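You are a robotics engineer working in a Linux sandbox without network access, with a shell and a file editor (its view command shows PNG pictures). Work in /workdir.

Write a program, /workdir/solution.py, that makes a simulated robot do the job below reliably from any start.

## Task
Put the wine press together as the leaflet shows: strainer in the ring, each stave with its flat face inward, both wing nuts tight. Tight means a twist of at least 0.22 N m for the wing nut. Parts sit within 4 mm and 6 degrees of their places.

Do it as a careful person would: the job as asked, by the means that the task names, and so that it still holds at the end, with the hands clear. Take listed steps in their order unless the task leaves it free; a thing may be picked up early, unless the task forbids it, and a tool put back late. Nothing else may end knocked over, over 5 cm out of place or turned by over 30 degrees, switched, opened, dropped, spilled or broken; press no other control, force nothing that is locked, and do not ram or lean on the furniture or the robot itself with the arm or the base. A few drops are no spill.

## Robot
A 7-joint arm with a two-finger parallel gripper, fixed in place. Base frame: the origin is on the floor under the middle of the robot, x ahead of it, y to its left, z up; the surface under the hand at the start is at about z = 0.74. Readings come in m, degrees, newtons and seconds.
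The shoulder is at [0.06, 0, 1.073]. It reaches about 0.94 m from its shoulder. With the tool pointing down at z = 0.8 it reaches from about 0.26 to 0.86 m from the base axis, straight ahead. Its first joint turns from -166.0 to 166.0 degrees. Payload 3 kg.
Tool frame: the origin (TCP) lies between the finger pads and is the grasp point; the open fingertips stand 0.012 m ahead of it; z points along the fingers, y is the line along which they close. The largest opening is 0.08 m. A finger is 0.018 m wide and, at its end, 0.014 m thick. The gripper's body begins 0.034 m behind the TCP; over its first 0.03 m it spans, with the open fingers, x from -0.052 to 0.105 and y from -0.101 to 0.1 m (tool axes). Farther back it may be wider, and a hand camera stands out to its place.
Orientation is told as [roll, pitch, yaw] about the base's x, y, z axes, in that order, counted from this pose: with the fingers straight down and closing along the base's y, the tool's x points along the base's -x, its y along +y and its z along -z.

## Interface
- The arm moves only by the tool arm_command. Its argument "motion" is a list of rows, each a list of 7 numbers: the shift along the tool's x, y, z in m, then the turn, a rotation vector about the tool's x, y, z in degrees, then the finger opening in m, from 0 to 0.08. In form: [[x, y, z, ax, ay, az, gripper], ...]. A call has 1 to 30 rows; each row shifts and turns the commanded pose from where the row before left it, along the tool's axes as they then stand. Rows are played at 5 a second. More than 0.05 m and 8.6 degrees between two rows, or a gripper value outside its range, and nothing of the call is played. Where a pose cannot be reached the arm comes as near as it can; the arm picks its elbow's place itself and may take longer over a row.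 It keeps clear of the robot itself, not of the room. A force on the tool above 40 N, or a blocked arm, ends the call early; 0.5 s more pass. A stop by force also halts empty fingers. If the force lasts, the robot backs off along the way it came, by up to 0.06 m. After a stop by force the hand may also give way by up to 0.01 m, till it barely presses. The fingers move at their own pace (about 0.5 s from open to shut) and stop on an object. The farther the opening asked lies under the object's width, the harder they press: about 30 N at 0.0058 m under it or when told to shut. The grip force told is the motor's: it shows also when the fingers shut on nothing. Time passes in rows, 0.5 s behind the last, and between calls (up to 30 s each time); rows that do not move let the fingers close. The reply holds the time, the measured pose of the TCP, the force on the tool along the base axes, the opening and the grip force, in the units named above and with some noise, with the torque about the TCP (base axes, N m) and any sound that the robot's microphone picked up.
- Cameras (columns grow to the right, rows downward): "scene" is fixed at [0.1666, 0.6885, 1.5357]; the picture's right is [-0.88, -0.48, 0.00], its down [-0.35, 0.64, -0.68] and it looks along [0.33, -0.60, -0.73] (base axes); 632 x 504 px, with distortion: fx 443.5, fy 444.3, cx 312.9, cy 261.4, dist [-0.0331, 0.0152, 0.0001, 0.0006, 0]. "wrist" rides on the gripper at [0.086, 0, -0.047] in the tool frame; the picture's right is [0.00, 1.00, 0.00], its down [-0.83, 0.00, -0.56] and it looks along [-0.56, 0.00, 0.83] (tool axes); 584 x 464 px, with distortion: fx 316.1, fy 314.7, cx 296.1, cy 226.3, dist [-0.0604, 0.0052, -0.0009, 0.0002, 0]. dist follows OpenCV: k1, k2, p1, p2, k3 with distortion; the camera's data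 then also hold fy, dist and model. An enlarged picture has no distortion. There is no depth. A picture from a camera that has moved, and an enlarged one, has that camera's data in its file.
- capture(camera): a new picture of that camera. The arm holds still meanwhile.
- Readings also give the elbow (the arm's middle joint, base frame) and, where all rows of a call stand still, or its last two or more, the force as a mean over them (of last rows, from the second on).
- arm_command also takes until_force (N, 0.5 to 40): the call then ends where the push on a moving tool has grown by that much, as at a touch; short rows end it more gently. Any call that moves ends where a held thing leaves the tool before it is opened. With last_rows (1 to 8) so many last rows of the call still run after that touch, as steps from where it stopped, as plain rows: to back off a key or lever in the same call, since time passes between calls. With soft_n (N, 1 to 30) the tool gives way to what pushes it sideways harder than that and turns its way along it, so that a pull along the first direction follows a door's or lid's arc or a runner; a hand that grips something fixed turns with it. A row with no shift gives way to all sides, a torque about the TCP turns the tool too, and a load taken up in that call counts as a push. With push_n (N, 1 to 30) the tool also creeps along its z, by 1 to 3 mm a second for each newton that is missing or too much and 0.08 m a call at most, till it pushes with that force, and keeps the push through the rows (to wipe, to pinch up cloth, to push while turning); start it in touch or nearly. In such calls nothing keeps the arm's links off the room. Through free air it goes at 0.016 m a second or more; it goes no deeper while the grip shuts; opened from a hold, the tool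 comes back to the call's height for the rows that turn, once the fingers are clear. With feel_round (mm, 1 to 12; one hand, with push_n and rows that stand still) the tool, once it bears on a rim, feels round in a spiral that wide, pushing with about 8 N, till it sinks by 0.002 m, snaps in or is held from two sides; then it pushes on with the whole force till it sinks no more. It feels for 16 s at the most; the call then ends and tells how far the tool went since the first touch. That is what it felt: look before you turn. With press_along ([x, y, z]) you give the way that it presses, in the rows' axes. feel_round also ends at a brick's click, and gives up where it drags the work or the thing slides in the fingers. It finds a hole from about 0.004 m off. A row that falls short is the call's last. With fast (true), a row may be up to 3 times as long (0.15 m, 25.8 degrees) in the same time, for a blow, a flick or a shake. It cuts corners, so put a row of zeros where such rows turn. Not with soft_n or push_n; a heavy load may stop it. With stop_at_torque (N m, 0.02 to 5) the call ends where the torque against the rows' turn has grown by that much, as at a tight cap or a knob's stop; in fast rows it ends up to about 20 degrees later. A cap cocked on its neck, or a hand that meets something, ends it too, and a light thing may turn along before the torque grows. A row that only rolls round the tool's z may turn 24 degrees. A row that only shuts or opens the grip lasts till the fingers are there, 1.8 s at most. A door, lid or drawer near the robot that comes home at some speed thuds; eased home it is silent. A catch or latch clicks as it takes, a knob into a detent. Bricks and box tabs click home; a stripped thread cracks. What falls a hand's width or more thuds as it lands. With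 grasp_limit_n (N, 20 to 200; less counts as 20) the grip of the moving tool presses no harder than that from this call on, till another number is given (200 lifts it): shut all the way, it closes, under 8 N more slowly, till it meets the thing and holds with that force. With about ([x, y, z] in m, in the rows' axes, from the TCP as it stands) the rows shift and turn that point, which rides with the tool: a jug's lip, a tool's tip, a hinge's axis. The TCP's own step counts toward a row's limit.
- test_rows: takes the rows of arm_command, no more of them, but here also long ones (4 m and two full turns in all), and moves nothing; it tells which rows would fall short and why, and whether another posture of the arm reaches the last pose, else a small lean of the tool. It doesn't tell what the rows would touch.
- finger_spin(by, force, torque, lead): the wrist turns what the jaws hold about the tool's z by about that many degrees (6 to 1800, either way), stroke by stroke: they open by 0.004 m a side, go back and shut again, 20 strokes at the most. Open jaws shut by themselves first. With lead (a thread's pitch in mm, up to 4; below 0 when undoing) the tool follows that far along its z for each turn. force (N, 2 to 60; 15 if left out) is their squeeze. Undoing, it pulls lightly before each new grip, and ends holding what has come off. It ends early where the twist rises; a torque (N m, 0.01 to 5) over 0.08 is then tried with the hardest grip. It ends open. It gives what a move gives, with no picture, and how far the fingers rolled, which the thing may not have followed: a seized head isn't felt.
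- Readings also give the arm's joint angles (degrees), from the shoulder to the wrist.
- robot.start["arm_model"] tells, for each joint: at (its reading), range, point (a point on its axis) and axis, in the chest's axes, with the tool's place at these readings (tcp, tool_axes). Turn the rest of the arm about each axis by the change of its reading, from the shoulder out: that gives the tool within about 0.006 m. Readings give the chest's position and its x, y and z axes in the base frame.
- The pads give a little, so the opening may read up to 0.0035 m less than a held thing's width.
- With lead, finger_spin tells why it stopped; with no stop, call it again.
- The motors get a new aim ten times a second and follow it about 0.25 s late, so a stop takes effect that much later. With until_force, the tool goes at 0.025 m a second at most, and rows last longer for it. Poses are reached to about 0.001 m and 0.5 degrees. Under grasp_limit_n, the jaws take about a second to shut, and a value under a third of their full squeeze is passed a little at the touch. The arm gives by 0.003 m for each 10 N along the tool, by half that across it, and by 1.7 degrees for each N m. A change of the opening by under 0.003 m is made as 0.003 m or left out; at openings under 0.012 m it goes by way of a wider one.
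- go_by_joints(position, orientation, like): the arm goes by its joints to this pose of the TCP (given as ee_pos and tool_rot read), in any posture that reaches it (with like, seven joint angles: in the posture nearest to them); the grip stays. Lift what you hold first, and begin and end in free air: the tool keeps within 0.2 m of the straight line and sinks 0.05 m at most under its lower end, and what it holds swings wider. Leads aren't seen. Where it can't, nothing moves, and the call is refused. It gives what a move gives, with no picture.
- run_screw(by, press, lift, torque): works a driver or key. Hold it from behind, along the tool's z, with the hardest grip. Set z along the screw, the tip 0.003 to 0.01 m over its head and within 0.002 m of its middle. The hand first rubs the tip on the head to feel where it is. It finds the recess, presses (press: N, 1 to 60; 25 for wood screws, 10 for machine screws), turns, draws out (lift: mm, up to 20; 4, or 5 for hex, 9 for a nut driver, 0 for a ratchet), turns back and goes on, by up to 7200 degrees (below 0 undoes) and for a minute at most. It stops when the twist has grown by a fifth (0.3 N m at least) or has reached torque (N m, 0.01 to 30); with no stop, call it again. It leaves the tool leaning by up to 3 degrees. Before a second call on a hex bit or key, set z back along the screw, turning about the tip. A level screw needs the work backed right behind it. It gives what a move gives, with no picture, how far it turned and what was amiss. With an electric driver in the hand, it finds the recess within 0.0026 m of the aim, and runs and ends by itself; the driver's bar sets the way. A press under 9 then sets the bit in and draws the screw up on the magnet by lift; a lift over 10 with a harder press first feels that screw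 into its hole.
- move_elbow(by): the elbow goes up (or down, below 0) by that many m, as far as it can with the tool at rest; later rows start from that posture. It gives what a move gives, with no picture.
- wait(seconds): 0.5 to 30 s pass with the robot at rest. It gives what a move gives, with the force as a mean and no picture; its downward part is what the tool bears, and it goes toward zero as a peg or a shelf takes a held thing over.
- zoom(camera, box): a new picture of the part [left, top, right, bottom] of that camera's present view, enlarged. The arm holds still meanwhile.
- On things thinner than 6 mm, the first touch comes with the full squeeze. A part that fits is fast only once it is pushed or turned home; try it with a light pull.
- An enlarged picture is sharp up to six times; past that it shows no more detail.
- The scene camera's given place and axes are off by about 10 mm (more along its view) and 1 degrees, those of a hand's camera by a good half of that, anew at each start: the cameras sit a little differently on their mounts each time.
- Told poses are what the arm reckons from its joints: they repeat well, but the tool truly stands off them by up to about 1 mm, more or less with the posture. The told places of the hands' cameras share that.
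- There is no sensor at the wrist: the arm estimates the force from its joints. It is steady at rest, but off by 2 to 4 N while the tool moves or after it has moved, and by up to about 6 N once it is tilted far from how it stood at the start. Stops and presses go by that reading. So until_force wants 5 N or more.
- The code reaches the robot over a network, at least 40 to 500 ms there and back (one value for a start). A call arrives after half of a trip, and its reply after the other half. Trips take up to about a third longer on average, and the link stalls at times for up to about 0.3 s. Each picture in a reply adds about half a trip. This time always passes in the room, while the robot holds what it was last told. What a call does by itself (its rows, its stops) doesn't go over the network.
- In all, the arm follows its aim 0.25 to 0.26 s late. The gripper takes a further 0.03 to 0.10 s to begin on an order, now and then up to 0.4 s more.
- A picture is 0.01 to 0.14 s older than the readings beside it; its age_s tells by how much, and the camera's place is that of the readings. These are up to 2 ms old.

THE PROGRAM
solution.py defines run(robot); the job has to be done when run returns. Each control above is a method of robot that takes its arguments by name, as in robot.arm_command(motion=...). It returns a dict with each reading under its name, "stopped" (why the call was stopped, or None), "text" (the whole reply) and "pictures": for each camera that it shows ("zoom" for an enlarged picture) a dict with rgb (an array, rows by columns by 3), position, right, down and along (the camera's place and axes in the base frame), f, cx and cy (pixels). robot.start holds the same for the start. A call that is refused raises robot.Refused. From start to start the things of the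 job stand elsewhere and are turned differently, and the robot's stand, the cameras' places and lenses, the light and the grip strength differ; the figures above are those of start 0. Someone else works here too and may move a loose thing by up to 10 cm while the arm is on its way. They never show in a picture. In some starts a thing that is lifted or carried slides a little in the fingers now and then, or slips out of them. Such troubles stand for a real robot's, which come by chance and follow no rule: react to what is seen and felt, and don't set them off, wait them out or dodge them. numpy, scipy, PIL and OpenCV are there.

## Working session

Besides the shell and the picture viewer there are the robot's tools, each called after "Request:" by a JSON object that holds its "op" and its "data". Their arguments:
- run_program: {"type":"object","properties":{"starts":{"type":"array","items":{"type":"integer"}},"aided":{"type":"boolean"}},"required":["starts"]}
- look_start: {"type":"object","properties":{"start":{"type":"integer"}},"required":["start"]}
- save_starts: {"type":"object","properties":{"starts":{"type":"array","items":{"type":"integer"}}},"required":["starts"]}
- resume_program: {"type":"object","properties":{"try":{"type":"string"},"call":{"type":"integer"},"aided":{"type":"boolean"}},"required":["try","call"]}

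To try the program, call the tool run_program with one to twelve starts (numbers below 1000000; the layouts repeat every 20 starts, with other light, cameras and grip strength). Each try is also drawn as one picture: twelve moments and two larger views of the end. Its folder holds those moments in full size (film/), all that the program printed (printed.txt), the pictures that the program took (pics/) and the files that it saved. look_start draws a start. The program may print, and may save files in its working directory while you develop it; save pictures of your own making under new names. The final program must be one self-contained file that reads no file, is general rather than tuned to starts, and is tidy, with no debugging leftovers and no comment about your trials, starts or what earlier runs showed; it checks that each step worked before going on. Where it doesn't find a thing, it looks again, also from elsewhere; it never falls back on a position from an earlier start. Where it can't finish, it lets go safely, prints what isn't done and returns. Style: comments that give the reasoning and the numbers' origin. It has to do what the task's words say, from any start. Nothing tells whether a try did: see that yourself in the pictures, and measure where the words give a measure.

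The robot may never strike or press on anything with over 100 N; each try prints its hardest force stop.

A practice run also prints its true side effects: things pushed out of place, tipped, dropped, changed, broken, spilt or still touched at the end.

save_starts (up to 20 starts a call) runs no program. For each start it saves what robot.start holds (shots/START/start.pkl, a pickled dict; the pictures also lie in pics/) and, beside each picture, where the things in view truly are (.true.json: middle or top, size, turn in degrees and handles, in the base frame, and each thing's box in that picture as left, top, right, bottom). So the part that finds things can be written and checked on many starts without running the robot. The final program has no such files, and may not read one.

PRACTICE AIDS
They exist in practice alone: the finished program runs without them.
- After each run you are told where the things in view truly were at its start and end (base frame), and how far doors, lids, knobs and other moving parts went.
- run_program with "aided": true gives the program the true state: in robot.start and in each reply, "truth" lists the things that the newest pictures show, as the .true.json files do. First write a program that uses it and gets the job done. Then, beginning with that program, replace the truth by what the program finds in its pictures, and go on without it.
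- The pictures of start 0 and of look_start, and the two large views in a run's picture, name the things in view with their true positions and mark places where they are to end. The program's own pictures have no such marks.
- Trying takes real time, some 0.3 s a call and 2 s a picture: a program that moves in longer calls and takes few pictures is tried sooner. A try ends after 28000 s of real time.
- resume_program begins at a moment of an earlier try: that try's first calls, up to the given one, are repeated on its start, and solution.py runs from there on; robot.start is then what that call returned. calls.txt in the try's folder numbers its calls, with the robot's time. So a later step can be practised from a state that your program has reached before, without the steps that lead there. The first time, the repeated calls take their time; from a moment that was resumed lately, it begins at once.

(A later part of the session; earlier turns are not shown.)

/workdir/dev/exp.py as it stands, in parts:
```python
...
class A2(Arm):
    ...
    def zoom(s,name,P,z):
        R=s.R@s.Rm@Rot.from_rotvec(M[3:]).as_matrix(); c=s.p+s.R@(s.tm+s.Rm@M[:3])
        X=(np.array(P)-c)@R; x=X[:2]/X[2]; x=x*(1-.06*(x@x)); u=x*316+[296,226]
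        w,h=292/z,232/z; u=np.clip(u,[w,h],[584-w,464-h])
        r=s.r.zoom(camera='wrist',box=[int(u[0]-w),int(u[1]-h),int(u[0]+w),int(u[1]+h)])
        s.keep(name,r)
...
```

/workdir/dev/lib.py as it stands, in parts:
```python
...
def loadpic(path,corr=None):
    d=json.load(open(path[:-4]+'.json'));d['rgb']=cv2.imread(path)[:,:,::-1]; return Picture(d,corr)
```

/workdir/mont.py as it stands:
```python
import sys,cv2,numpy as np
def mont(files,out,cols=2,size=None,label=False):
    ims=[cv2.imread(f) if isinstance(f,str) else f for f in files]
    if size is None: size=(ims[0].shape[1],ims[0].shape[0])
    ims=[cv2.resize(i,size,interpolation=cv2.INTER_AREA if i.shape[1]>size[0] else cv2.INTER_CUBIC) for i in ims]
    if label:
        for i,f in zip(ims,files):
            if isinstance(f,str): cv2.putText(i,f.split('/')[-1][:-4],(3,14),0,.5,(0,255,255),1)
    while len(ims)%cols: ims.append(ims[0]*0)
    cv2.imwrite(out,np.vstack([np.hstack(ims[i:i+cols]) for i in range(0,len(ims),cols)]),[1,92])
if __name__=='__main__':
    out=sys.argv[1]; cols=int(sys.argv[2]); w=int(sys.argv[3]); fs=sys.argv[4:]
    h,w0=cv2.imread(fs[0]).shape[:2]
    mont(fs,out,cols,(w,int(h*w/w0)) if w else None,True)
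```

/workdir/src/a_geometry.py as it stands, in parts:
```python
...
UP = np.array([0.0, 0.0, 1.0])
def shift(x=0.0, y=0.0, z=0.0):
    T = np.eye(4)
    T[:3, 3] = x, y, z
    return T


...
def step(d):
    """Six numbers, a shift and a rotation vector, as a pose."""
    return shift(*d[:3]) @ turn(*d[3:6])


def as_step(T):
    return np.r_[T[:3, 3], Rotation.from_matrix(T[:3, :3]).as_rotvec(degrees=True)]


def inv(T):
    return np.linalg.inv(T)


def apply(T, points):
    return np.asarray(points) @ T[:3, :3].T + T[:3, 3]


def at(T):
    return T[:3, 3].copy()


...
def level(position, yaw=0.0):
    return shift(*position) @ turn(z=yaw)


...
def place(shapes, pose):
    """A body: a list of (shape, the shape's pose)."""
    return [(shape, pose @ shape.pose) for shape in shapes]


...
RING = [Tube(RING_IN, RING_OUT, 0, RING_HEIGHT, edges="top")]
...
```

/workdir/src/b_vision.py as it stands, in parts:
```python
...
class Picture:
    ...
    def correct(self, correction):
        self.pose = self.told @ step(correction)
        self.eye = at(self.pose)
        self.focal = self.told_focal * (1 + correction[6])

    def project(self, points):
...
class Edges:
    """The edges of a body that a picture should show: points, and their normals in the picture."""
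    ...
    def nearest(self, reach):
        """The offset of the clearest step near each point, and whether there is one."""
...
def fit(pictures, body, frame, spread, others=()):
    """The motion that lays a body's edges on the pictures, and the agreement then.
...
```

```bash
cd /workdir && cat dev/e2a.py dev/e3.py dev/layouts.py dev/lib.py && ls start0/pics v | head -50
```

```text
TABLE=.74
LYING=shift(-.012,0,HUB_RADIUS)@turn(y=90)@turn(z=90)
def travel(a,T,h=1.1):
    up=lambda X: shift(z=max(0,h-X[2,3]))@X
    p=line(a.aim,up(a.aim))+arc(up(a.aim),up(T))
    assert a.play(p),a.reply['text'][:300]
    a.go(T)
def measure(a,name,shapes,T,spread,r,others=(),frame=None,n=1):
    a.rest(); pic=a.picture(around(apply(T,[0,0,.012]),r))
    D,q=fit([pic],place(shapes,T),T if frame is None else frame,spread,others); T=D@T
    snap(name,pic,place(shapes,T),others); print(name,P(T),round(q,2)); assert q>.25; return T
def setup(robot):
    a=Arm(robot); a.bias=np.array([-.0009,-.0006,.0001]); a.note(robot.start); a.aim=a.pose
    a.mount=inv(a.pose)@a.lens.told; a.correction=np.array([-.0006,-.0011,.0006,.35,-.2,-.55,0])
    return a
def tchroma(pic,c):
    col,seen,_=flat_view(pic,c,.2,.004); return np.median(col[seen],0)
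def put_bar(a,pan):
    st=Stencil(place(CROSSBAR,np.eye(4)),.04,'red',180,.14); B=level([.2033,.6346,TABLE],124.7)
    travel(a,a.view(at(B),124.7,20,.4)); a.rest(); pic=a.picture(); m=st.matches(pic,tchroma(pic,at(B)),at(B),.12); print('bar',[(round(s,2),P(T)) for s,T in m])
    B=m[0][1]; B=B@turn(z=180*(abs(wrap(yaw_of(B)-124.7))>90))
    a.opening=.05; a.go(a.view(apply(B,[0,0,.05]),yaw_of(B),20,.27)); B=measure(a,'bar',CROSSBAR,B,[.004,.004,0,0,0,3],.14)
    G=hand_down([0,0,HANDLE_HEIGHT],0); a.go(shift(z=.04)@B@G); a.go(B@G); a.grip(0); say(a,'bar gripped')
    a.go(shift(z=.02)@a.aim,pace=.01); S=pan@shift(z=POST_SHOULDER-BAR_BOTTOM)@G
    travel(a,shift(z=.03)@S); a.feel(shift(z=-.006)@S); say(a,'bar down'); a.grip(.05); a.go(shift(z=.06)@a.aim)
    return pan@shift(z=POST_SHOULDER-BAR_BOTTOM)
def about(c,ang,T): return shift(*c)@turn(z=ang)@shift(*-np.array(c))@T
def U(a): return np.array([np.cos(np.radians(a)),np.sin(np.radians(a)),0])
def crank_pose(hub,angle,yaw,side,wrist,reach=.017,gap=0.):
    u,n=U(angle-yaw),U(angle-yaw-90); half=np.array([.00875,.00675,0])
    c=(reach-(half*np.tanh(3*n))@u)*u-(WING_HALF+gap+half@abs(n))*n
    tip=hub+apply(turn(z=yaw),c); b=np.array(wrist)+hub+UP*.2165-tip; ax=np.cross(UP,b/norm(b))
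    return shift(*tip)@turn(*np.degrees(ax))@hand_down([0,0,0],yaw)@shift(0,-side*.04675,-FINGERTIP)
def see_pan(a,pan,others=()):
    travel(a,a.view(apply(pan,[0,0,.1]),50,34,.36),1.12); a.rest(); pic=a.picture(around(apply(pan,[0,0,.12]),.16))
    D,q=fit([pic],place(PAN,pan),pan,[.002,.002,0,0,0,1],others); pan=D@pan; snap('pan',pic,place(PAN,pan),others); print('PAN',at(pan),round(yaw_of(pan),2),round(q,2)); return pan
def get_nut(a,guess,gamma,ywant):
    c=np.array([.485,.065,TABLE]); a.opening=.06
    travel(a,a.view(c,8,30,.3)); a.rest(); pic=a.picture(around(c,.12))
    st=Stencil(place(NUT,LYING) ,HUB_RADIUS,'steel',360,.034,gap=.003,cell=.001); m=st.matches(pic,tchroma(pic,c),c,.08)
    F=min(m[:2],key=lambda x:norm(at(x[1])[:2]-guess))[1]; N=F@LYING
    GG=lambda N: hand_down(apply(N,[0,0,WING_MIDDLE])*[1,1,0]+UP*(TABLE+.0155),bearing(N[:3,2])+180,-10)
    travel(a,GG(N)@shift(z=-.05),.95); N=measure(a,'nut',NUT,N,[.002,.002,0,6,3,6],.035,frame=F@shift(z=HUB_RADIUS)); G=GG(N)
    a.go(G); a.grip(0); say(a,'nut gripped'); H=inv(a.pose)@N
    a.go(shift(z=.04)@a.aim,pace=.02); N=measure(a,'held',NUT,a.pose@H,[.001,.001,.001,3,3,3],.035); print('slid',as_step(inv(a.pose@H)@N)); H=inv(a.pose)@N
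    T=hand_down([.42,.17,TABLE+.026],-70,48); travel(a,shift(z=.03)@T,.9); print(a.feel(T)); say(a,'down'); N=a.pose@H
    a.grip(.06); a.go(a.aim@shift(z=-.05)); N=level([*(at(N)[:2]),TABLE],yaw_of(N))
    def GG(N):
        y=min((yaw_of(N)+k for k in(90,-90)),key=lambda y:abs(wrap(y-ywant))); return hand_down(apply(N,[0,0,WING_MIDDLE+.007]),y,gamma)
    travel(a,GG(N)@shift(z=-.05),.95); N=measure(a,'nut',NUT,N,[.006,.006,0,0,0,8],.045); G=GG(N)
    a.go(G); a.grip(0); say(a,'nut gripped'); H=inv(a.pose)@N
    a.go(shift(z=.04)@a.aim,pace=.02); N=measure(a,'held',NUT,a.pose@H,[.001,.001,.001,3,3,3],.035); print('slid',as_step(inv(a.pose@H)@N)); return inv(a.pose)@N
def run(robot):
    a=setup(robot); a.opening=0.; pan=level([.3254,.3815,TABLE],132.1)
    a.opening=.05
    bar=put_bar(a,pan); press=place(PAN,pan)+place(CROSSBAR,bar); Y=yaw_of(pan)
    pan=see_pan(a,pan,place(CROSSBAR,bar))
    stud=apply(pan,[-POST_X,0,STUD_TOP]); a.opening=.08
    H=get_nut(a,[.457,.079],-10,110)
    def toolat(z,yaw):
        for k in (90,-90):
            T=level(stud+UP*z,yaw+k)@inv(H)
            if abs(wrap(polar(T)[3]+polar(T)[0]-yaw))<60: return T
    TIP=[Tube(0,.004,-.009,-.001),Tube(0,.003,-.002,0,edges='top')]
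    T=toolat(.012,132+40); travel(a,shift(z=.03)@T); a.go(T)
    N=measure(a,'above',NUT,a.pose@H,[.001,.001,.001,3,3,3],.04); H=inv(a.pose)@N
    print('stud',stud); stud=at(measure(a,'stud',TIP,level(stud),[.001,.001,0,0,0,0],.03,others=place(NUT,N)))
    for d in [(0,0),(.0012,0),(0,.0012),(-.0012,0),(0,-.0012)]:
        T=shift(*d)@toolat(.003,132+40); a.go(shift(z=.003)@T); a.go(T); a.feel(shift(z=-.009)@T,6); a.rest(); say(a,'touch',d); e=at(a.pose@H)-stud; print('nut bottom over stud top',e*1e3)
        if e[2]<-.0013: break
    T=shift(z=-.001)@a.aim; c=at(a.pose@H)
    a.play([about(c,-5*(i+1),T) for i in range(10)]); a.rest(); say(a,'turned'); print(at(a.pose@H)-stud)
    N=a.pose@H; a.grip(.06); a.go(a.aim@shift(z=-.03)); N=measure(a,'back',NUT,N,[.001,.001,.001,3,3,3],.035,others=press); print(at(N)-stud); stud[:2]=at(N)[:2]
    a.opening=.08; look=a.view(stud+UP*.01,132,-25,.16); W=-U(Y)*.025
    def see(N):
        a.go(shift(z=.03)@a.aim); a.go(look); N=measure(a,'look',NUT,N,[.0005,.0005,.0012,1,1,30],.035,others=press); print('height',at(N)-stud,yaw_of(N)); return N
    for rnd in range(6):
        y0=yaw_of(N); hub=np.r_[stud[:2],N[2,3]+.016]
        a.go(crank_pose(hub+UP*.025,y0+25,Y,1,W)); print(a.feel(crank_pose(hub,y0+25,Y,1,W))); say(a,'crank start')
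        n=37
        poses=[crank_pose(hub-UP*.00125*i*20/360,y0+25-20*(i+1),Y,1,W) for i in range(n if rnd else 19)]
        ok=a.play(poses,until_force=7); say(a,'cranked',ok,a.reply['stopped']); f=apply(a.pose,[0,.04675,FINGERTIP])
        k=len(poses)-1 if ok else min(range(len(poses)),key=lambda i:norm(at(poses[i])-at(a.pose))); ang=y0+25-20*(k+1); print('row',k,'angle',ang)
        snap('crank',a.picture(around(stud,.05)))
        N=see(level(at(N)-UP*.00125*(y0-ang)/360,ang))
        if N[2,3]-stud[2]<-.0092 and not ok: break
    def mode(delta,h,gap):
        y=min((yaw_of(N)+delta+gap+k for k in(90,-90)),key=lambda y:abs(wrap(y-Y-10))); b=wrap(y-Y); print('beta',b)
        return hand_down(np.r_[at(N)[:2],N[2,3]+h],y,-15 if abs(b)<55 else -30 if abs(b)<72 else -42)
    def twist(T,n,d,**k):
        c=at(T); return a.play([about(c,-d*(i+1),a.aim) for i in range(n)],**k)
    T=mode(45,.028,12); a.opening=.025; a.go(shift(z=.02)@T@shift(z=-.02)); a.go(shift(z=.02)@T); print(a.feel(T)); a.rest(); say(a,'spanner in')
    for i in range(14):
        twist(T,1,2); a.rest(); say(a,'  spanner',2*i+2)
        if abs(a.reply['ft_torque'][2])>.45: break
    snap('spanner',a.picture(around(stud,.05))); twist(T,2,-4); a.rest(); say(a,'back'); a.go(shift(z=.02)@a.aim); a.opening=.08; N=see(N)
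    T=mode(45,.028,12); a.opening=.025; a.go(shift(z=.02)@T@shift(z=-.02)); a.go(shift(z=.02)@T); print(a.feel(T)); a.rest(); say(a,'spanner in')
    ok=twist(T,30,1,stop_at_torque=.5); say(a,'stop',ok); print(a.reply['stopped'],a.reply['text'][-300:],as_step(inv(T)@a.pose)); a.rest(); say(a,'rest'); twist(T,2,-4); a.go(shift(z=.02)@a.aim); a.opening=.08; N=see(N)
    T=mode(0,.024,0); a.opening=.06; a.go(shift(z=.02)@T@shift(z=-.02)); a.go(shift(z=.02)@T); print(a.feel(T)); a.grip(0); say(a,'tips')
    for i in range(12):
        twist(T,1,-1.5); a.rest(); say(a,'  undo',1.5*i+1.5)
    for i in range(20):
        twist(T,1,1.5); a.rest(); say(a,'  tips',1.5*i+1.5-18, a.reply.get('sound',''))
        if abs(a.reply['ft_torque'][2])>1: break
    print(a.reply['text'][-300:]); a.grip(.06); a.opening=.08; N=see(N)
    pan=see_pan(a,pan,place(CROSSBAR,bar))
from lib import *
def truth(i):
    T={}
    for c in('scene','wrist'):
        for t in json.load(open(f'/workdir/shots/{i}/pics/000_{c}.true.json'))['things']:
            L=T.setdefault(t['name'],[])
            if not any(norm(np.array(t['centre'])-o['centre'])<.005 for o in L): L.append(t)
    return T
def panpose(i):
    t=truth(i)['press pan'][0]; return level([*t['centre'][:2],.74],t['yaw'])@shift(y=.0125)
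if __name__=='__main__':
  for i in range(20):
    pan=panpose(i);o=[]
    for s in(1,-1):
        p=apply(pan,[s*.104,0,0])-[.06,0,0];o.append((norm(p[:2]).round(3),round(wrap(yaw_of(pan)+90*(1-s)-bearing(p)))))
    T=truth(i);R=lambda n:[round(float(max(norm(np.array(t['centre'][:2])-[.06,0]) for t in T[n])),2)] if n in T else None
    print(i,at(pan)[:2].round(3),sorted(o,reverse=True),'stave',R('oak stave'),'str',R('round strainer'),'hoop',R('basket hoop'),'bar',R('press crossbar'),'ring',R('stave ring'))
import glob,pickle,json,sys,os
sys.path.insert(0,'/workdir')
from mont import mont
for f in sorted(glob.glob('/workdir/src/[a-y]_*.py')): exec(compile(open(f).read(),f,'exec'))
np.set_printoptions(precision=4,suppress=True,linewidth=200)
def rgb(pic): return np.clip(np.exp(pic.log)-16,0,255).astype(np.uint8)[:,:,::-1].copy()
def draw(pic,body,others=(),im=None,col=None):
    im=rgb(pic) if im is None else im; e=Edges(pic,body,others)
    if len(e.points)==0: return im
    limit=max(1.0,0.00035/pic.pixel_size(e.points[0]));o,f=e.nearest(2.5*limit)
    for u,ok in zip(e.pixels,f&(abs(o)<limit)): cv2.circle(im,tuple((u*16).astype(int)),18,col or ((0,255,0) if ok else (255,0,255)),-1,cv2.LINE_AA,4)
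    return im
def loadpic(path,corr=None):
    d=json.load(open(path[:-4]+'.json'));d['rgb']=cv2.imread(path)[:,:,::-1]; return Picture(d,corr)
start0/pics:
000_scene.json
000_scene.png
000_wrist.json
000_wrist.png

v:
a.jpg
b.jpg
scene0.jpg
scene1.jpg
scene2.jpg
scene3.jpg
wrist0.jpg
wrist1.jpg
wrist2.jpg
wrist3.jpg
```

View /workdir/start0/pics/000_scene.png

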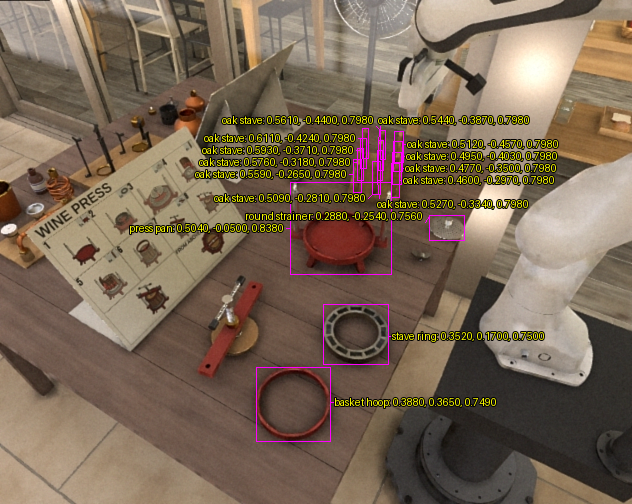

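Request:
{"op": "run_program", "data": {"starts": [11,15,19]}}

```text
start 11: the program crashed; ended at 66 s after 30 calls; force stops 0; side effects: none; picture: runs/016_start11/film.png
truly, at the start (base frame, m): press pan middle [0.335, 0.39, 0.838], turned 132.0 degrees; stave ring middle [0.084, 0.487, 0.75], turned -53.0 degrees; round strainer middle [0.472, 0.5, 0.756], turned -40.0 degrees; oak stave middle [0.523, 0.258, 0.798], turned -119.0 degrees; oak stave middle [0.572, 0.231, 0.798], turned -119.0 degrees; oak stave middle [0.621, 0.204, 0.798], turned -119.0 degrees; oak stave middle [0.67, 0.177, 0.798], turned -119.0 degrees; oak stave middle [0.548, 0.303, 0.798], turned -119.0 degrees; oak stave middle [0.597, 0.276, 0.798], turned -119.0 degrees; oak stave middle [0.646, 0.249, 0.798], turned -119.0 degrees; oak stave middle [0.695, 0.223, 0.798], turned -119.0 degrees; oak stave middle [0.573, 0.349, 0.798], turned -119.0 degrees; oak stave middle [0.622, 0.322, 0.798], turned -119.0 degrees; oak stave middle [0.671, 0.295, 0.798], turned -119.0 degrees; oak stave middle [0.72, 0.268, 0.798], turned -119.0 degrees; basket hoop middle [-0.059, 0.661, 0.749], turned -144.0 degrees
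truly, at the end (base frame, m): press pan middle [0.335, 0.39, 0.838], turned 132.0 degrees; stave ring middle [0.084, 0.487, 0.75], turned -53.0 degrees; round strainer middle [0.472, 0.5, 0.756], turned -40.0 degrees; oak stave middle [0.523, 0.258, 0.798], turned -119.0 degrees; oak stave middle [0.572, 0.231, 0.798], turned -119.0 degrees; oak stave middle [0.621, 0.204, 0.798], turned -119.0 degrees; oak stave middle [0.67, 0.177, 0.798], turned -119.0 degrees; oak stave middle [0.548, 0.303, 0.798], turned -119.0 degrees; oak stave middle [0.597, 0.276, 0.798], turned -119.0 degrees; oak stave middle [0.646, 0.249, 0.798], turned -119.0 degrees; oak stave middle [0.695, 0.223, 0.798], turned -119.0 degrees; oak stave middle [0.573, 0.349, 0.798], turned -119.0 degrees; oak stave middle [0.622, 0.322, 0.798], turned -119.0 degrees; oak stave middle [0.671, 0.295, 0.798], turned -119.0 degrees; oak stave middle [0.72, 0.268, 0.798], turned -119.0 degrees; basket hoop middle [-0.059, 0.661, 0.749], turned -144.0 degrees
survey 34.87187194824219 [0.1226 0.1375] 4
pan [[0.3266 0.39   0.74  ] yaw 131.5 lean 0.0]
ring [[0.0839 0.4918 0.74  ] yaw 0.0 lean 0.0]
strainer [[0.4768 0.5027 0.74  ] yaw 0.0 lean 0.0]
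rack [[0.6236 0.264  0.74  ] yaw 59.1 lean 0.0]
hoop [[-0.0601  0.6688  0.74  ] yaw 0.0 lean 0.0]
crossbar [[0.198  0.6308 0.74  ] yaw 122.8 lean 0.0]
wing nut [[0.4596 0.0937 0.7496] yaw 16.5 lean 90.0]
wing nut [[0.5238 0.0447 0.7496] yaw -144.7 lean 90.0]
view 0 [65.2, 31.2, 25.8, 98.6, -10.6, 87.5, 8.2] | t 45.5 p [0.0849 0.5359 0.9224] e [ 0.1  0.3 -0.7] [ 0.  -0.1 -0. ] F [-0.7, -1.3, 0.2] T [0.03, -0.23, 0.0] w 0.0799 
view -80 [69.7, 8.9, 21.2, 139.7, -5.9, 32.0, 88.5] | t 50.5 p [0.0469 0.4882 0.8846] e [ 0.1  0.1 -0.4] [-0.  0.  0.] F [-1.1, 0.2, 0.3] T [0.0, -0.27, -0.05] w 0.0799 
skip 90
view 170 [44.2, 8.9, 41.0, 141.1, -18.4, 23.0, -156.5] | t 60.2 p [0.0887 0.5124 0.9062] e [-0.2 -0.5  0.1] [ 0.   0.1 -0. ] F [-1.5, -0.8, -0.7] T [0.12, -0.23, -0.15] w 0.0799 
view 45 [80.6, 36.0, 26.4, 89.1, -32.0, 102.0, -17.7] | t 66.2 p [0.027  0.5532 0.9494] e [-0.1 -0.1 -0.1] [-0.2  0.1 -0.1] F [0.5, -1.2, -2.4] T [-0.12, -0.23, 0.04] w 0.0799 
Traceback (most recent call last):
  File "solution.py", line 1010, in run
    pickle.dump([(T,p.__dict__) for T,p in S],open('cal.pkl','wb'))
    ~~~~~~~~~~~^^^^^^^^^^^^^^^^^^^^^^^^^^^^^^^^^^^^^^^^^^^^^^^^^^^^
_pickle.PicklingError: Can't pickle <class '<run_path>.Prism'>: import of module '<run_path>' failed

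start 15: the program crashed; ended at 61 s after 26 calls; force stops 0; side effects: none; picture: runs/016_start15/film.png
truly, at the start (base frame, m): press pan middle [0.592, 0.445, 0.838], turned 46.0 degrees; stave ring middle [0.421, 0.298, 0.75], turned 39.0 degrees; round strainer middle [0.533, 0.175, 0.756], turned -175.0 degrees; oak stave middle [0.612, 0.257, 0.798], turned -135.0 degrees; oak stave middle [0.652, 0.217, 0.798], turned -135.0 degrees; oak stave middle [0.691, 0.178, 0.798], turned -135.0 degrees; oak stave middle [0.731, 0.138, 0.798], turned -135.0 degrees; oak stave middle [0.649, 0.294, 0.798], turned -135.0 degrees; oak stave middle [0.689, 0.254, 0.798], turned -135.0 degrees; oak stave middle [0.728, 0.214, 0.798], turned -135.0 degrees; oak stave middle [0.768, 0.175, 0.798], turned -135.0 degrees; oak stave middle [0.686, 0.331, 0.798], turned -135.0 degrees; oak stave middle [0.725, 0.291, 0.798], turned -135.0 degrees; oak stave middle [0.765, 0.251, 0.798], turned -135.0 degrees; oak stave middle [0.804, 0.211, 0.798], turned -135.0 degrees; basket hoop middle [0.086, 0.627, 0.749], turned -25.0 degrees
truly, at the end (base frame, m): press pan middle [0.592, 0.445, 0.838], turned 46.0 degrees; stave ring middle [0.421, 0.298, 0.75], turned 39.0 degrees; round strainer middle [0.533, 0.175, 0.756], turned -175.0 degrees; oak stave middle [0.612, 0.257, 0.798], turned -135.0 degrees; oak stave middle [0.652, 0.217, 0.798], turned -135.0 degrees; oak stave middle [0.691, 0.178, 0.798], turned -135.0 degrees; oak stave middle [0.731, 0.138, 0.798], turned -135.0 degrees; oak stave middle [0.649, 0.294, 0.798], turned -135.0 degrees; oak stave middle [0.689, 0.254, 0.798], turned -135.0 degrees; oak stave middle [0.728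, 0.214, 0.798], turned -135.0 degrees; oak stave middle [0.768, 0.175, 0.798], turned -135.0 degrees; oak stave middle [0.686, 0.331, 0.798], turned -135.0 degrees; oak stave middle [0.725, 0.291, 0.798], turned -135.0 degrees; oak stave middle [0.765, 0.251, 0.798], turned -135.0 degrees; oak stave middle [0.804, 0.211, 0.798], turned -135.0 degrees; basket hoop middle [0.086, 0.627, 0.749], turned -25.0 degrees
survey 38.45365929603577 [0.2012 0.1205] 4
pan [[0.5859 0.4502 0.74  ] yaw -133.6 lean 0.0]
ring [[0.4209 0.2912 0.74  ] yaw 0.0 lean 0.0]
strainer [[0.5326 0.1684 0.74  ] yaw 0.0 lean 0.0]
rack [[0.7089 0.2282 0.74  ] yaw 46.0 lean 0.0]
hoop [[0.0905 0.6268 0.74  ] yaw 0.0 lean 0.0]
crossbar [[0.3263 0.6344 0.74  ] yaw 126.4 lean 0.0]
wing nut [[ 0.685  -0.0496  0.7496] yaw 43.3 lean 90.0]
wing nut [[0.8438 0.1109 0.7496] yaw -91.0 lean 90.0]
skip 0
view -80 [44.3, 4.7, -0.8, 145.1, 0.3, 30.1, 84.3] | t 49.1 p [0.394  0.3177 0.8839] e [0.2 0.7 0.1] [-0.   0.1 -0.1] F [0.9, -0.8, 1.7] T [0.06, 0.12, 0.0] w 0.0799 
view 90 [24.7, 9.0, 2.7, 140.9, 25.1, 35.7, -122.6] | t 56.3 p [0.464  0.2347 0.8694] e [-0.2  0.2  0. ] [ 0.1 -0.   0. ] F [-0.4, 0.4, 2.8] T [-0.12, -0.04, 0.06] w 0.0799 
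view 170 [29.1, 2.9, 8.9, 146.6, -6.0, 20.7, -165.2] | t 61.1 p [0.4417 0.3013 0.9069] e [ 0.4 -0.2 -0. ] [-0.1  0.   0.2] F [0.5, 0.0, 1.0] T [-0.12, 0.1, -0.12] w 0.0799 
skip 45
Traceback (most recent call last):
  File "solution.py", line 1010, in run
    pickle.dump([(T,p.__dict__) for T,p in S],open('cal.pkl','wb'))
    ~~~~~~~~~~~^^^^^^^^^^^^^^^^^^^^^^^^^^^^^^^^^^^^^^^^^^^^^^^^^^^^
_pickle.PicklingError: Can't pickle <class '<run_path>.Prism'>: import of module '<run_path>' failed

start 19: the program crashed; ended at 51 s after 22 calls; force stops 0; side effects: none; picture: runs/016_start19/film.png
truly, at the start (base frame, m): press pan middle [0.37, 0.475, 0.838], turned -41.0 degrees; stave ring middle [0.141, 0.571, 0.75], turned -53.0 degrees; round strainer middle [0.546, 0.576, 0.756], turned -177.0 degrees; oak stave middle [0.598, 0.465, 0.798], turned -142.0 degrees; oak stave middle [0.632, 0.421, 0.798], turned -142.0 degrees; oak stave middle [0.667, 0.377, 0.798], turned -142.0 degrees; oak stave middle [0.701, 0.333, 0.798], turned -142.0 degrees; oak stave middle [0.639, 0.497, 0.798], turned -142.0 degrees; oak stave middle [0.673, 0.453, 0.798], turned -142.0 degrees; oak stave middle [0.708, 0.409, 0.798], turned -142.0 degrees; oak stave middle [0.742, 0.364, 0.798], turned -142.0 degrees; oak stave middle [0.68, 0.529, 0.798], turned -142.0 degrees; oak stave middle [0.714, 0.485, 0.798], turned -142.0 degrees; oak stave middle [0.749, 0.441, 0.798], turned -142.0 degrees; oak stave middle [0.783, 0.396, 0.798], turned -142.0 degrees; basket hoop middle [-0.003, 0.72, 0.749], turned -62.0 degrees
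truly, at the end (base frame, m): press pan middle [0.37, 0.475, 0.838], turned -41.0 degrees; stave ring middle [0.141, 0.571, 0.75], turned -53.0 degrees; round strainer middle [0.546, 0.576, 0.756], turned -177.0 degrees; oak stave middle [0.598, 0.465, 0.798], turned -142.0 degrees; oak stave middle [0.632, 0.421, 0.798], turned -142.0 degrees; oak stave middle [0.667, 0.377, 0.798], turned -142.0 degrees; oak stave middle [0.701, 0.333, 0.798], turned -142.0 degrees; oak stave middle [0.639, 0.497, 0.798], turned -142.0 degrees; oak stave middle [0.673, 0.453, 0.798], turned -142.0 degrees; oak stave middle [0.708, 0.409, 0.798], turned -142.0 degrees; oak stave middle [0.742, 0.364, 0.798], turned -142.0 degrees; oak stave middle [0.68, 0.529, 0.798], turned -142.0 degrees; oak stave middle [0.714, 0.485, 0.798], turned -142.0 degrees; oak stave middle [0.749, 0.441, 0.798], turned -142.0 degrees; oak stave middle [0.783, 0.396, 0.798], turned -142.0 degrees; basket hoop middle [-0.003, 0.72, 0.749], turned -62.0 degrees
survey 20.95425009727478 [0.21   0.1903] 2
pan [[0.3771 0.4824 0.74  ] yaw -38.6 lean 0.0]
ring [[0.1431 0.5694 0.74  ] yaw 0.0 lean 0.0]
strainer [[0.5446 0.5704 0.74  ] yaw 0.0 lean 0.0]
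rack [[0.6842 0.4252 0.74  ] yaw 36.1 lean 0.0]
hoop [[0.0021 0.7164 0.74  ] yaw 0.0 lean 0.0]
crossbar [[0.2391 0.7074 0.74  ] yaw 140.9 lean 0.0]
wing nut [[0.4452 0.2593 0.7496] yaw -99.9 lean 90.0]
wing nut [[0.7312 0.2037 0.7496] yaw -162.6 lean 90.0]
view 0 [67.7, 46.5, 20.7, 71.6, -12.1, 98.4, 7.2] | t 28.1 p [0.1508 0.6122 0.9224] e [-0.2 -0.3 -0.3] [-0.1 -0.   0.1] F [-0.9, -0.2, 1.4] T [0.19, -0.18, 0.11] w 0.0799 
view -80 [73.2, 19.6, 12.2, 123.2, -6.4, 37.8, 88.0] | t 33.6 p [0.1045 0.5676 0.8836] e [ 0.1  0.1 -0.1] [ 0.   0.1 -0.2] F [0.0, -0.1, 0.4] T [0.15, -0.01, 0.08] w 0.0799 
skip 90
view 170 [34.2, 26.8, 47.7, 122.0, -38.0, 34.6, -144.1] | t 44.0 p [0.1501 0.5922 0.907 ] e [ 0.6  0.2 -0.1] [-0.   0.1 -0.1] F [0.4, 0.0, -0.9] T [0.06, 0.07, 0.13] w 0.0799 
view 45 [83.9, 52.5, 19.5, 58.9, -35.2, 112.0, -25.8] | t 50.6 p [0.0947 0.6354 0.9511] e [ 0.4  0.  -0.1] [ 0.  0. -0.] F [-0.3, -0.5, 2.2] T [0.27, 0.05, 0.16] w 0.0799 
Traceback (most recent call last):
  File "solution.py", line 1010, in run
    pickle.dump([(T,p.__dict__) for T,p in S],open('cal.pkl','wb'))
    ~~~~~~~~~~~^^^^^^^^^^^^^^^^^^^^^^^^^^^^^^^^^^^^^^^^^^^^^^^^^^^^
_pickle.PicklingError: Can't pickle <class '<run_path>.Prism'>: import of module '<run_path>' failed
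```

```bash
cd /workdir && for s in 11 15 19; do ls runs/016_start$s/pics | tr '\n' ' '; echo; done; cat runs/016_start11/calls.txt | cut -c1-200; cat runs/016_start11/pics/*zoom*.json | head -c 1500; python3 mont.py v/a.jpg 4 2000 runs/016_start15/pics/*wrist.png runs/016_start15/pics/*zoom.png runs/016_start19/pics/*wrist.png  runs/016_start11/pics/*zoom.png
```

```text
000_scene.json 000_scene.png 000_wrist.json 000_wrist.png 006_wrist.json 006_wrist.png 011_wrist.json 011_wrist.png 015_wrist.json 015_wrist.png 020_wrist.json 020_wrist.png 024_zoom.json 024_zoom.png 028_zoom.json 028_zoom.png 033_zoom.json 033_zoom.png 037_zoom.json 037_zoom.png 
000_scene.json 000_scene.png 000_wrist.json 000_wrist.png 006_wrist.json 006_wrist.png 011_wrist.json 011_wrist.png 015_wrist.json 015_wrist.png 020_wrist.json 020_wrist.png 024_zoom.json 024_zoom.png 028_zoom.json 028_zoom.png 032_zoom.json 032_zoom.png 
000_scene.json 000_scene.png 000_wrist.json 000_wrist.png 006_wrist.json 006_wrist.png 011_wrist.json 011_wrist.png 015_zoom.json 015_zoom.png 019_zoom.json 019_zoom.png 024_zoom.json 024_zoom.png 028_zoom.json 028_zoom.png 
1 2.2 s arm_command
2 2.4 s test_rows
3 5.0 s arm_command
4 6.0 s arm_command
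5 6.1 s capture
6 6.3 s test_rows
7 9.5 s arm_command
8 10.5 s arm_command
9 10.6 s capture
10 10.8 s test_rows
11 14.0 s arm_command
12 15.0 s arm_command
13 15.1 s capture
14 15.3 s test_rows
15 18.5 s arm_command
16 19.5 s arm_command
17 19.6 s capture
18 44.5 s arm_command
19 45.5 s arm_command
20 45.6 s zoom
21 49.5 s arm_command
22 50.5 s arm_command
23 50.6 s zoom
24 57.4 s arm_command
25 59.2 s arm_command
26 60.2 s arm_command
27 60.3 s zoom
28 65.2 s arm_command
29 66.2 s arm_command
30 66.3 s zoom
{"position": [0.082, 0.4903, 1.01], "right": [-0.9989, 0.0479, -0.0007], "down": [0.0479, 0.9989, 0.004], "along": [0.0009, 0.004, -1.0], "f": 615.8, "cx": 293.3, "cy": 234.1, "age_s": 0.029}{"position": [-0.0387, 0.4769, 0.9325], "right": [-0.1246, 0.9922, 0.0], "down": [0.8216, 0.1031, 0.5607], "along": [0.5564, 0.0699, -0.828], "f": 576.1, "cx": 296.0, "cy": 271.3, "age_s": 0.047}{"position": [0.1046, 0.5861, 0.9685], "right": [0.9753, -0.2208, 0.0007], "down": [-0.2019, -0.8905, 0.4077], "along": [-0.0894, -0.3978, -0.9131], "f": 613.3, "cx": 288.1, "cy": 259.5, "age_s": 0.038}{"position": [0.0448, 0.533, 1.0442], "right": [-0.7436, -0.6686, 0.0046], "down": [-0.6572, 0.7297, -0.1887], "along": [0.1229, -0.1433, -0.9821], "f": 783.7, "cx": 293.5, "cy": 225.0, "age_s": 0.029}
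```

View /workdir/v/a.jpg

```text
read_image /workdir/v/a.jpg failed: ret.returncode=1, ret.stderr=b'convert: the picture is 8000x6356 pixels; each side may be at most 4096\n'
```

```bash
cd /workdir && cat mont.py; python3 mont.py v/a.jpg 4 450 runs/016_start15/pics/0[012]*wrist.png runs/016_start15/pics/*zoom.png runs/016_start19/pics/0[01]*wrist.png  runs/016_start11/pics/*zoom.png; python3 -c "
import cv2;print(cv2.imread('/workdir/v/a.jpg').shape)"
```

```text
import sys,cv2,numpy as np
def mont(files,out,cols=2,size=None,label=False):
    ims=[cv2.imread(f) if isinstance(f,str) else f for f in files]
    if size is None: size=(ims[0].shape[1],ims[0].shape[0])
    ims=[cv2.resize(i,size,interpolation=cv2.INTER_AREA if i.shape[1]>size[0] else cv2.INTER_CUBIC) for i in ims]
    if label:
        for i,f in zip(ims,files):
            if isinstance(f,str): cv2.putText(i,f.split('/')[-1][:-4],(3,14),0,.5,(0,255,255),1)
    while len(ims)%cols: ims.append(ims[0]*0)
    cv2.imwrite(out,np.vstack([np.hstack(ims[i:i+cols]) for i in range(0,len(ims),cols)]),[1,92])
if __name__=='__main__':
    out=sys.argv[1]; cols=int(sys.argv[2]); w=int(sys.argv[3]); fs=sys.argv[4:]
    h,w0=cv2.imread(fs[0]).shape[:2]
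    mont(fs,out,cols,(w,int(h*w/w0)) if w else None,True)
(1428, 1800, 3)
```

View /workdir/v/a.jpg

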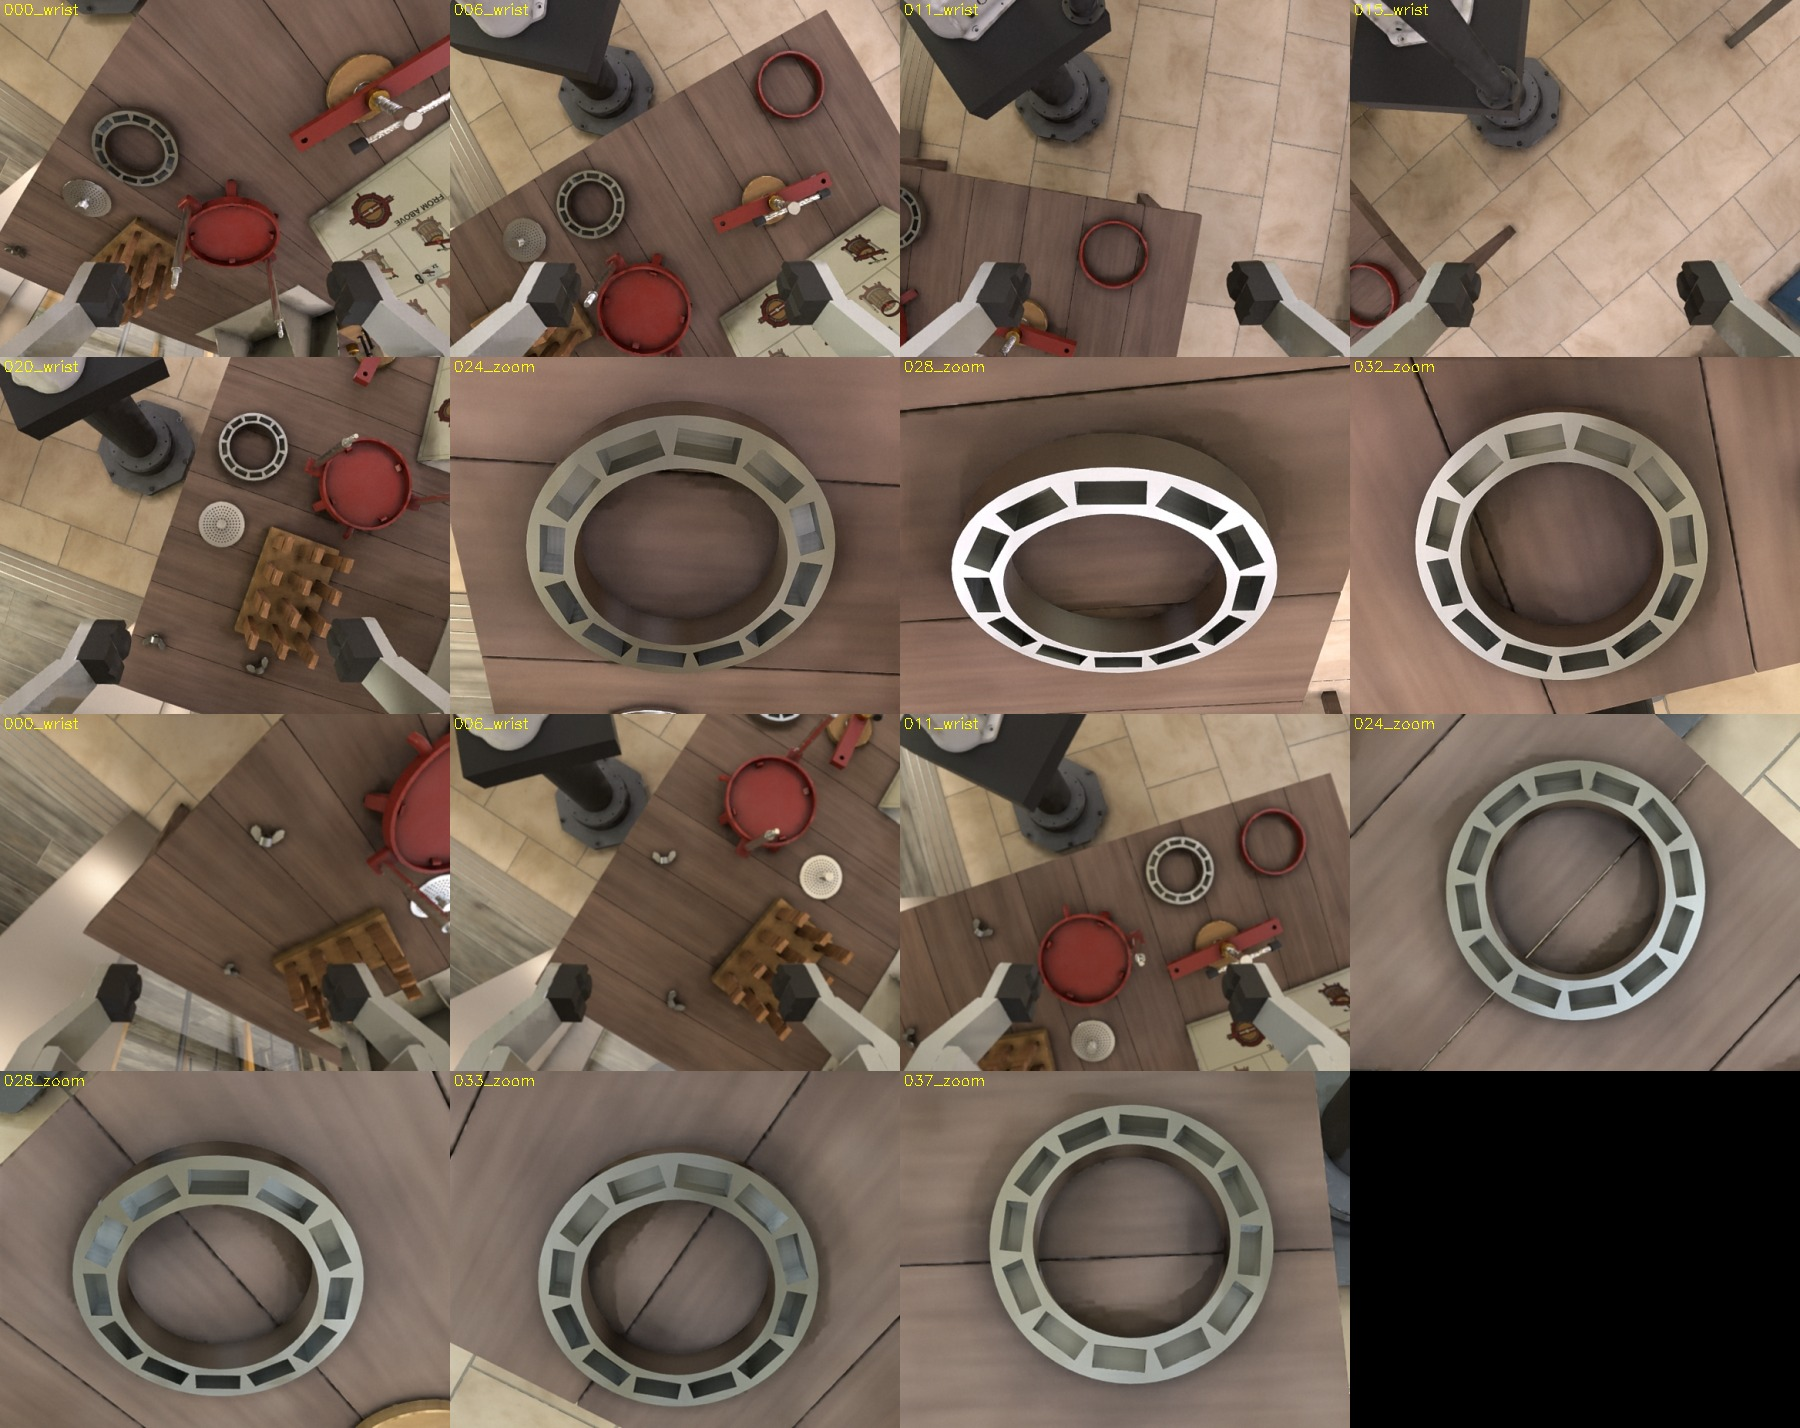

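```bash
cd /workdir/dev && cat > c1.py <<'EOF'
from lib import *
import time
truth={11:(.084,.487,-53),15:(.421,.298,39),19:(.141,.571,-53)}
def solve(pics,poses,ring,focal=.005,kin=.0004):
    data=[]
    for pic,T in zip(pics,poses):
        e=Edges(pic,place(RING,T)); o,f=e.nearest(2)
        data.append((apply(inv(T),e.points[f]),(e.pixels+o[:,None]*e.normals)[f],e.normals[f]))
    scale=np.r_[[.005]*3,[.7]*3,focal,.01,.01,.01,5,[kin]*(3*len(pics))]
    def res(x):
        v=x*scale; out=[x]
        for i,(pic,(P,U,N)) in enumerate(zip(pics,data)):
            pic.correct(v[:7]); T=shift(*v[11+3*i:14+3*i])@ring@step([*v[7:10],0,0,v[10]])
            r=((pic.project(apply(T,P))-U)*N).sum(1); out.append(np.arctan(r))
        return np.concatenate(out)
    s=least_squares(res,np.zeros(len(scale))); v=s.x*scale; sd=np.sqrt(np.diag(np.linalg.inv(s.jac.T@s.jac)))*scale
    print('corr',(v[:3]*1e3).round(2),v[3:6].round(2),v[6].round(4),'sd',(sd[:3]*1e3).round(2),sd[3:6].round(2),sd[6].round(4),'ring',at(ring@step([*v[7:10],0,0,v[10]])),(sd[7:10]*1e3).round(2),'kin',(v[11:]*1e3).round(1),'rms',s.fun[len(scale):].std().round(2))
    for p in pics: p.correct(np.zeros(7))
for s in truth:
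    pics=[loadpic(f) for f in sorted(glob.glob(f'../runs/016_start{s}/pics/*zoom.png'))]
    ring=level([*truth[s][:2],.74],truth[s][2]); poses=[]
    for p in pics:
        t=time.time();D,q=fit([p],place(RING,ring),level(at(ring)+UP*.02),[.004,.004,.004,.7,.7,6]); poses.append(D@ring); print(s,(as_step(inv(ring)@D@ring)*[1e3,1e3,1e3,1,1,1]).round(2),round(q,2),round(time.time()-t,2))
    solve(pics,poses,ring); solve(pics,poses,ring,1e-6)
EOF
python3 c1.py
```

```text
11 [-2.28 -0.16  0.84  0.04  0.31 -0.84] 0.99 0.1
11 [ 0.39  1.74  2.22  0.5   0.18 -0.64] 1.0 0.08
11 [ 3.01 -1.66  2.02 -0.04 -0.51 -0.74] 1.0 0.07
11 [-2.25 -2.37  0.44 -0.02  0.34 -0.83] 1.0 0.07
corr [-0.7  -0.85  0.29] [ 0.37 -0.14 -0.55] -0.0025 sd [0.43 0.39 1.1 ] [0.05 0.08 0.17] 0.0033 ring [0.0837 0.4862 0.7412] [0.29 0.21 0.92] kin [ 0.  -0.1 -0.1  0.1  0.  -0.1  0.  -0.  -0.  -0.1  0.1  0.2] rms 0.22
corr [-0.71 -0.9  -0.19] [ 0.37 -0.14 -0.55] -0.0 sd [0.43 0.38 0.9 ] [0.05 0.08 0.17] 0.0 ring [0.0838 0.4862 0.7411] [0.29 0.21 0.9 ] kin [ 0.  -0.1 -0.1  0.   0.  -0.   0.   0.   0.  -0.1  0.1  0. ] rms 0.23
15 [-1.85 -0.75  3.5  -0.2   0.52  0.08] 1.0 0.08
15 [-0.19 -2.28  3.55  0.13 -0.4  -0.03] 1.0 0.07
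15 [-0.77 -0.23  3.65  0.51  0.1   0.18] 1.0 0.06
corr [-1.42 -0.14  2.48] [0.15 0.56 0.07] -0.0027 sd [0.51 0.93 1.31] [0.03 0.11 0.13] 0.003 ring [0.421  0.2965 0.7416] [0.26 0.27 1.5 ] kin [-0.   0.  -0.1  0.  -0.   0.1 -0.  -0.  -0. ] rms 0.22
corr [-1.42 -0.23  2.03] [0.13 0.56 0.07] -0.0 sd [0.51 0.93 1.21] [0.03 0.11 0.13] 0.0 ring [0.421  0.2965 0.7415] [0.26 0.27 1.49] kin [-0.   0.  -0.1  0.  -0.   0.1 -0.  -0.  -0. ] rms 0.22
19 [-0.08  0.12 -5.48  0.06 -0.22 -0.62] 0.99 0.07
19 [-0.24  3.59 -4.98 -0.35 -0.14 -0.82] 0.99 0.06
19 [ 0.65  0.67 -5.14 -0.06  0.43 -0.79] 1.0 0.06
19 [ 1.8   1.48 -5.01  0.42 -0.11 -0.47] 0.99 0.06
corr [-2.96  0.37 -4.42] [-0.19  0.53 -0.18] -0.0048 sd [0.48 0.41 1.13] [0.06 0.1  0.19] 0.0033 ring [0.1417 0.5723 0.7403] [0.3  0.21 0.92] kin [-0.  -0.1 -0.1 -0.1  0.1 -0.1 -0.  -0.2  0.1  0.1  0.1  0.2] rms 0.34
corr [-2.99  0.26 -5.39] [-0.2   0.54 -0.18] -0.0 sd [0.48 0.41 0.91] [0.06 0.1  0.19] 0.0 ring [0.1417 0.5723 0.7401] [0.29 0.21 0.91] kin [-0.1 -0.1 -0.1 -0.1  0.1  0.  -0.  -0.1  0.1  0.2  0.1 -0. ] rms 0.35
```

```bash
cd /workdir && python3 - <<'EOF'
import cv2,numpy as np,sys
sys.path.insert(0,'dev')
from lib import *
ims=[]
for i in range(20):
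    im=cv2.imread(f'shots/{i}/pics/000_scene.png'); cv2.putText(im,str(i),(5,30),0,1,(0,255,255),2); ims.append(im)
mont(ims,'v/a.jpg',5,(400,319))
EOF
python3 dev/layouts.py 2>/dev/null || (cd dev; python3 layouts.py)
```

```text
0 [ 0.5   -0.038] [(np.float64(0.537), 21), (np.float64(0.351), -147)] stave [0.7] str [0.34] hoop [0.49] bar None ring [0.34]
1 [0.373 0.448] [(np.float64(0.594), 58), (np.float64(0.514), -102)] stave [0.73] str [0.41] hoop [0.66] bar None ring [0.54]
2 [0.386 0.302] [(np.float64(0.497), -54), (np.float64(0.411), 102)] stave [0.73] str [0.67] hoop [0.59] bar None ring [0.44]
3 [0.356 0.376] [(np.float64(0.495), 75), (np.float64(0.485), -80)] stave [0.72] str [0.66] hoop [0.66] bar None ring [0.48]
4 [0.307 0.295] [(np.float64(0.471), -30), (np.float64(0.31), 130)] stave [0.66] str [0.37] hoop [0.59] bar None ring [0.45]
5 [ 0.493 -0.034] [(np.float64(0.539), -1), (np.float64(0.331), 178)] stave [0.72] str [0.5] hoop [0.57] bar None ring [0.41]
6 [0.46  0.346] [(np.float64(0.633), 3), (np.float64(0.425), -176)] stave [0.78] str [0.8] hoop [0.61] bar None ring [0.53]
7 [0.375 0.422] [(np.float64(0.568), 62), (np.float64(0.504), -97)] stave [0.7] str [0.46] hoop [0.69] bar None ring [0.51]
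8 [0.37 0.44] [(np.float64(0.627), -29), (np.float64(0.455), 139)] stave [0.73] str [0.45] hoop [0.71] bar None ring [0.57]
9 [0.577 0.096] [(np.float64(0.56), 66), (np.float64(0.512), -92)] stave [0.72] str [0.39] hoop [0.68] bar None ring [0.51]
10 [ 0.361 -0.351] [(np.float64(0.567), 2), (np.float64(0.359), -177)] stave [0.78] str [0.48] hoop [0.54] bar None ring [0.42]
11 [0.326 0.382] [(np.float64(0.499), 65), (np.float64(0.453), -90)] stave [0.71] str [0.65] hoop [0.67] bar None ring [0.49]
12 [ 0.51  -0.041] [(np.float64(0.556), 4), (np.float64(0.348), -173)] stave [0.77] str [0.44] hoop [0.58] bar None ring [0.37]
13 [0.313 0.437] [(np.float64(0.544), 63), (np.float64(0.485), -95)] stave [0.66] str [0.4] hoop [0.71] bar None ring [0.54]
14 [0.447 0.416] [(np.float64(0.602), 66), (np.float64(0.552), -93)] stave [0.8] str [0.56] hoop [0.64] bar None ring [0.51]
15 [0.583 0.454] [(np.float64(0.796), 4), (np.float64(0.589), -174)] stave [0.77] str [0.5] hoop [0.63] bar None ring [0.47]
16 [0.409 0.436] [(np.float64(0.663), -4), (np.float64(0.455), 175)] stave [0.72] str [0.43] hoop [0.65] bar None ring [0.54]
17 [0.405 0.43 ] [(np.float64(0.588), 65), (np.float64(0.534), -94)] stave [0.74] str [0.44] hoop [0.63] bar None ring [0.48]
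18 [0.383 0.419] [(np.float64(0.633), -2), (np.float64(0.425), 177)] stave [0.64] str [0.74] hoop [0.66] bar None ring [0.59]
19 [0.378 0.484] [(np.float64(0.602), 72), (np.float64(0.575), -87)] stave [0.82] str [0.75] hoop [0.72] bar None ring [0.58]
```

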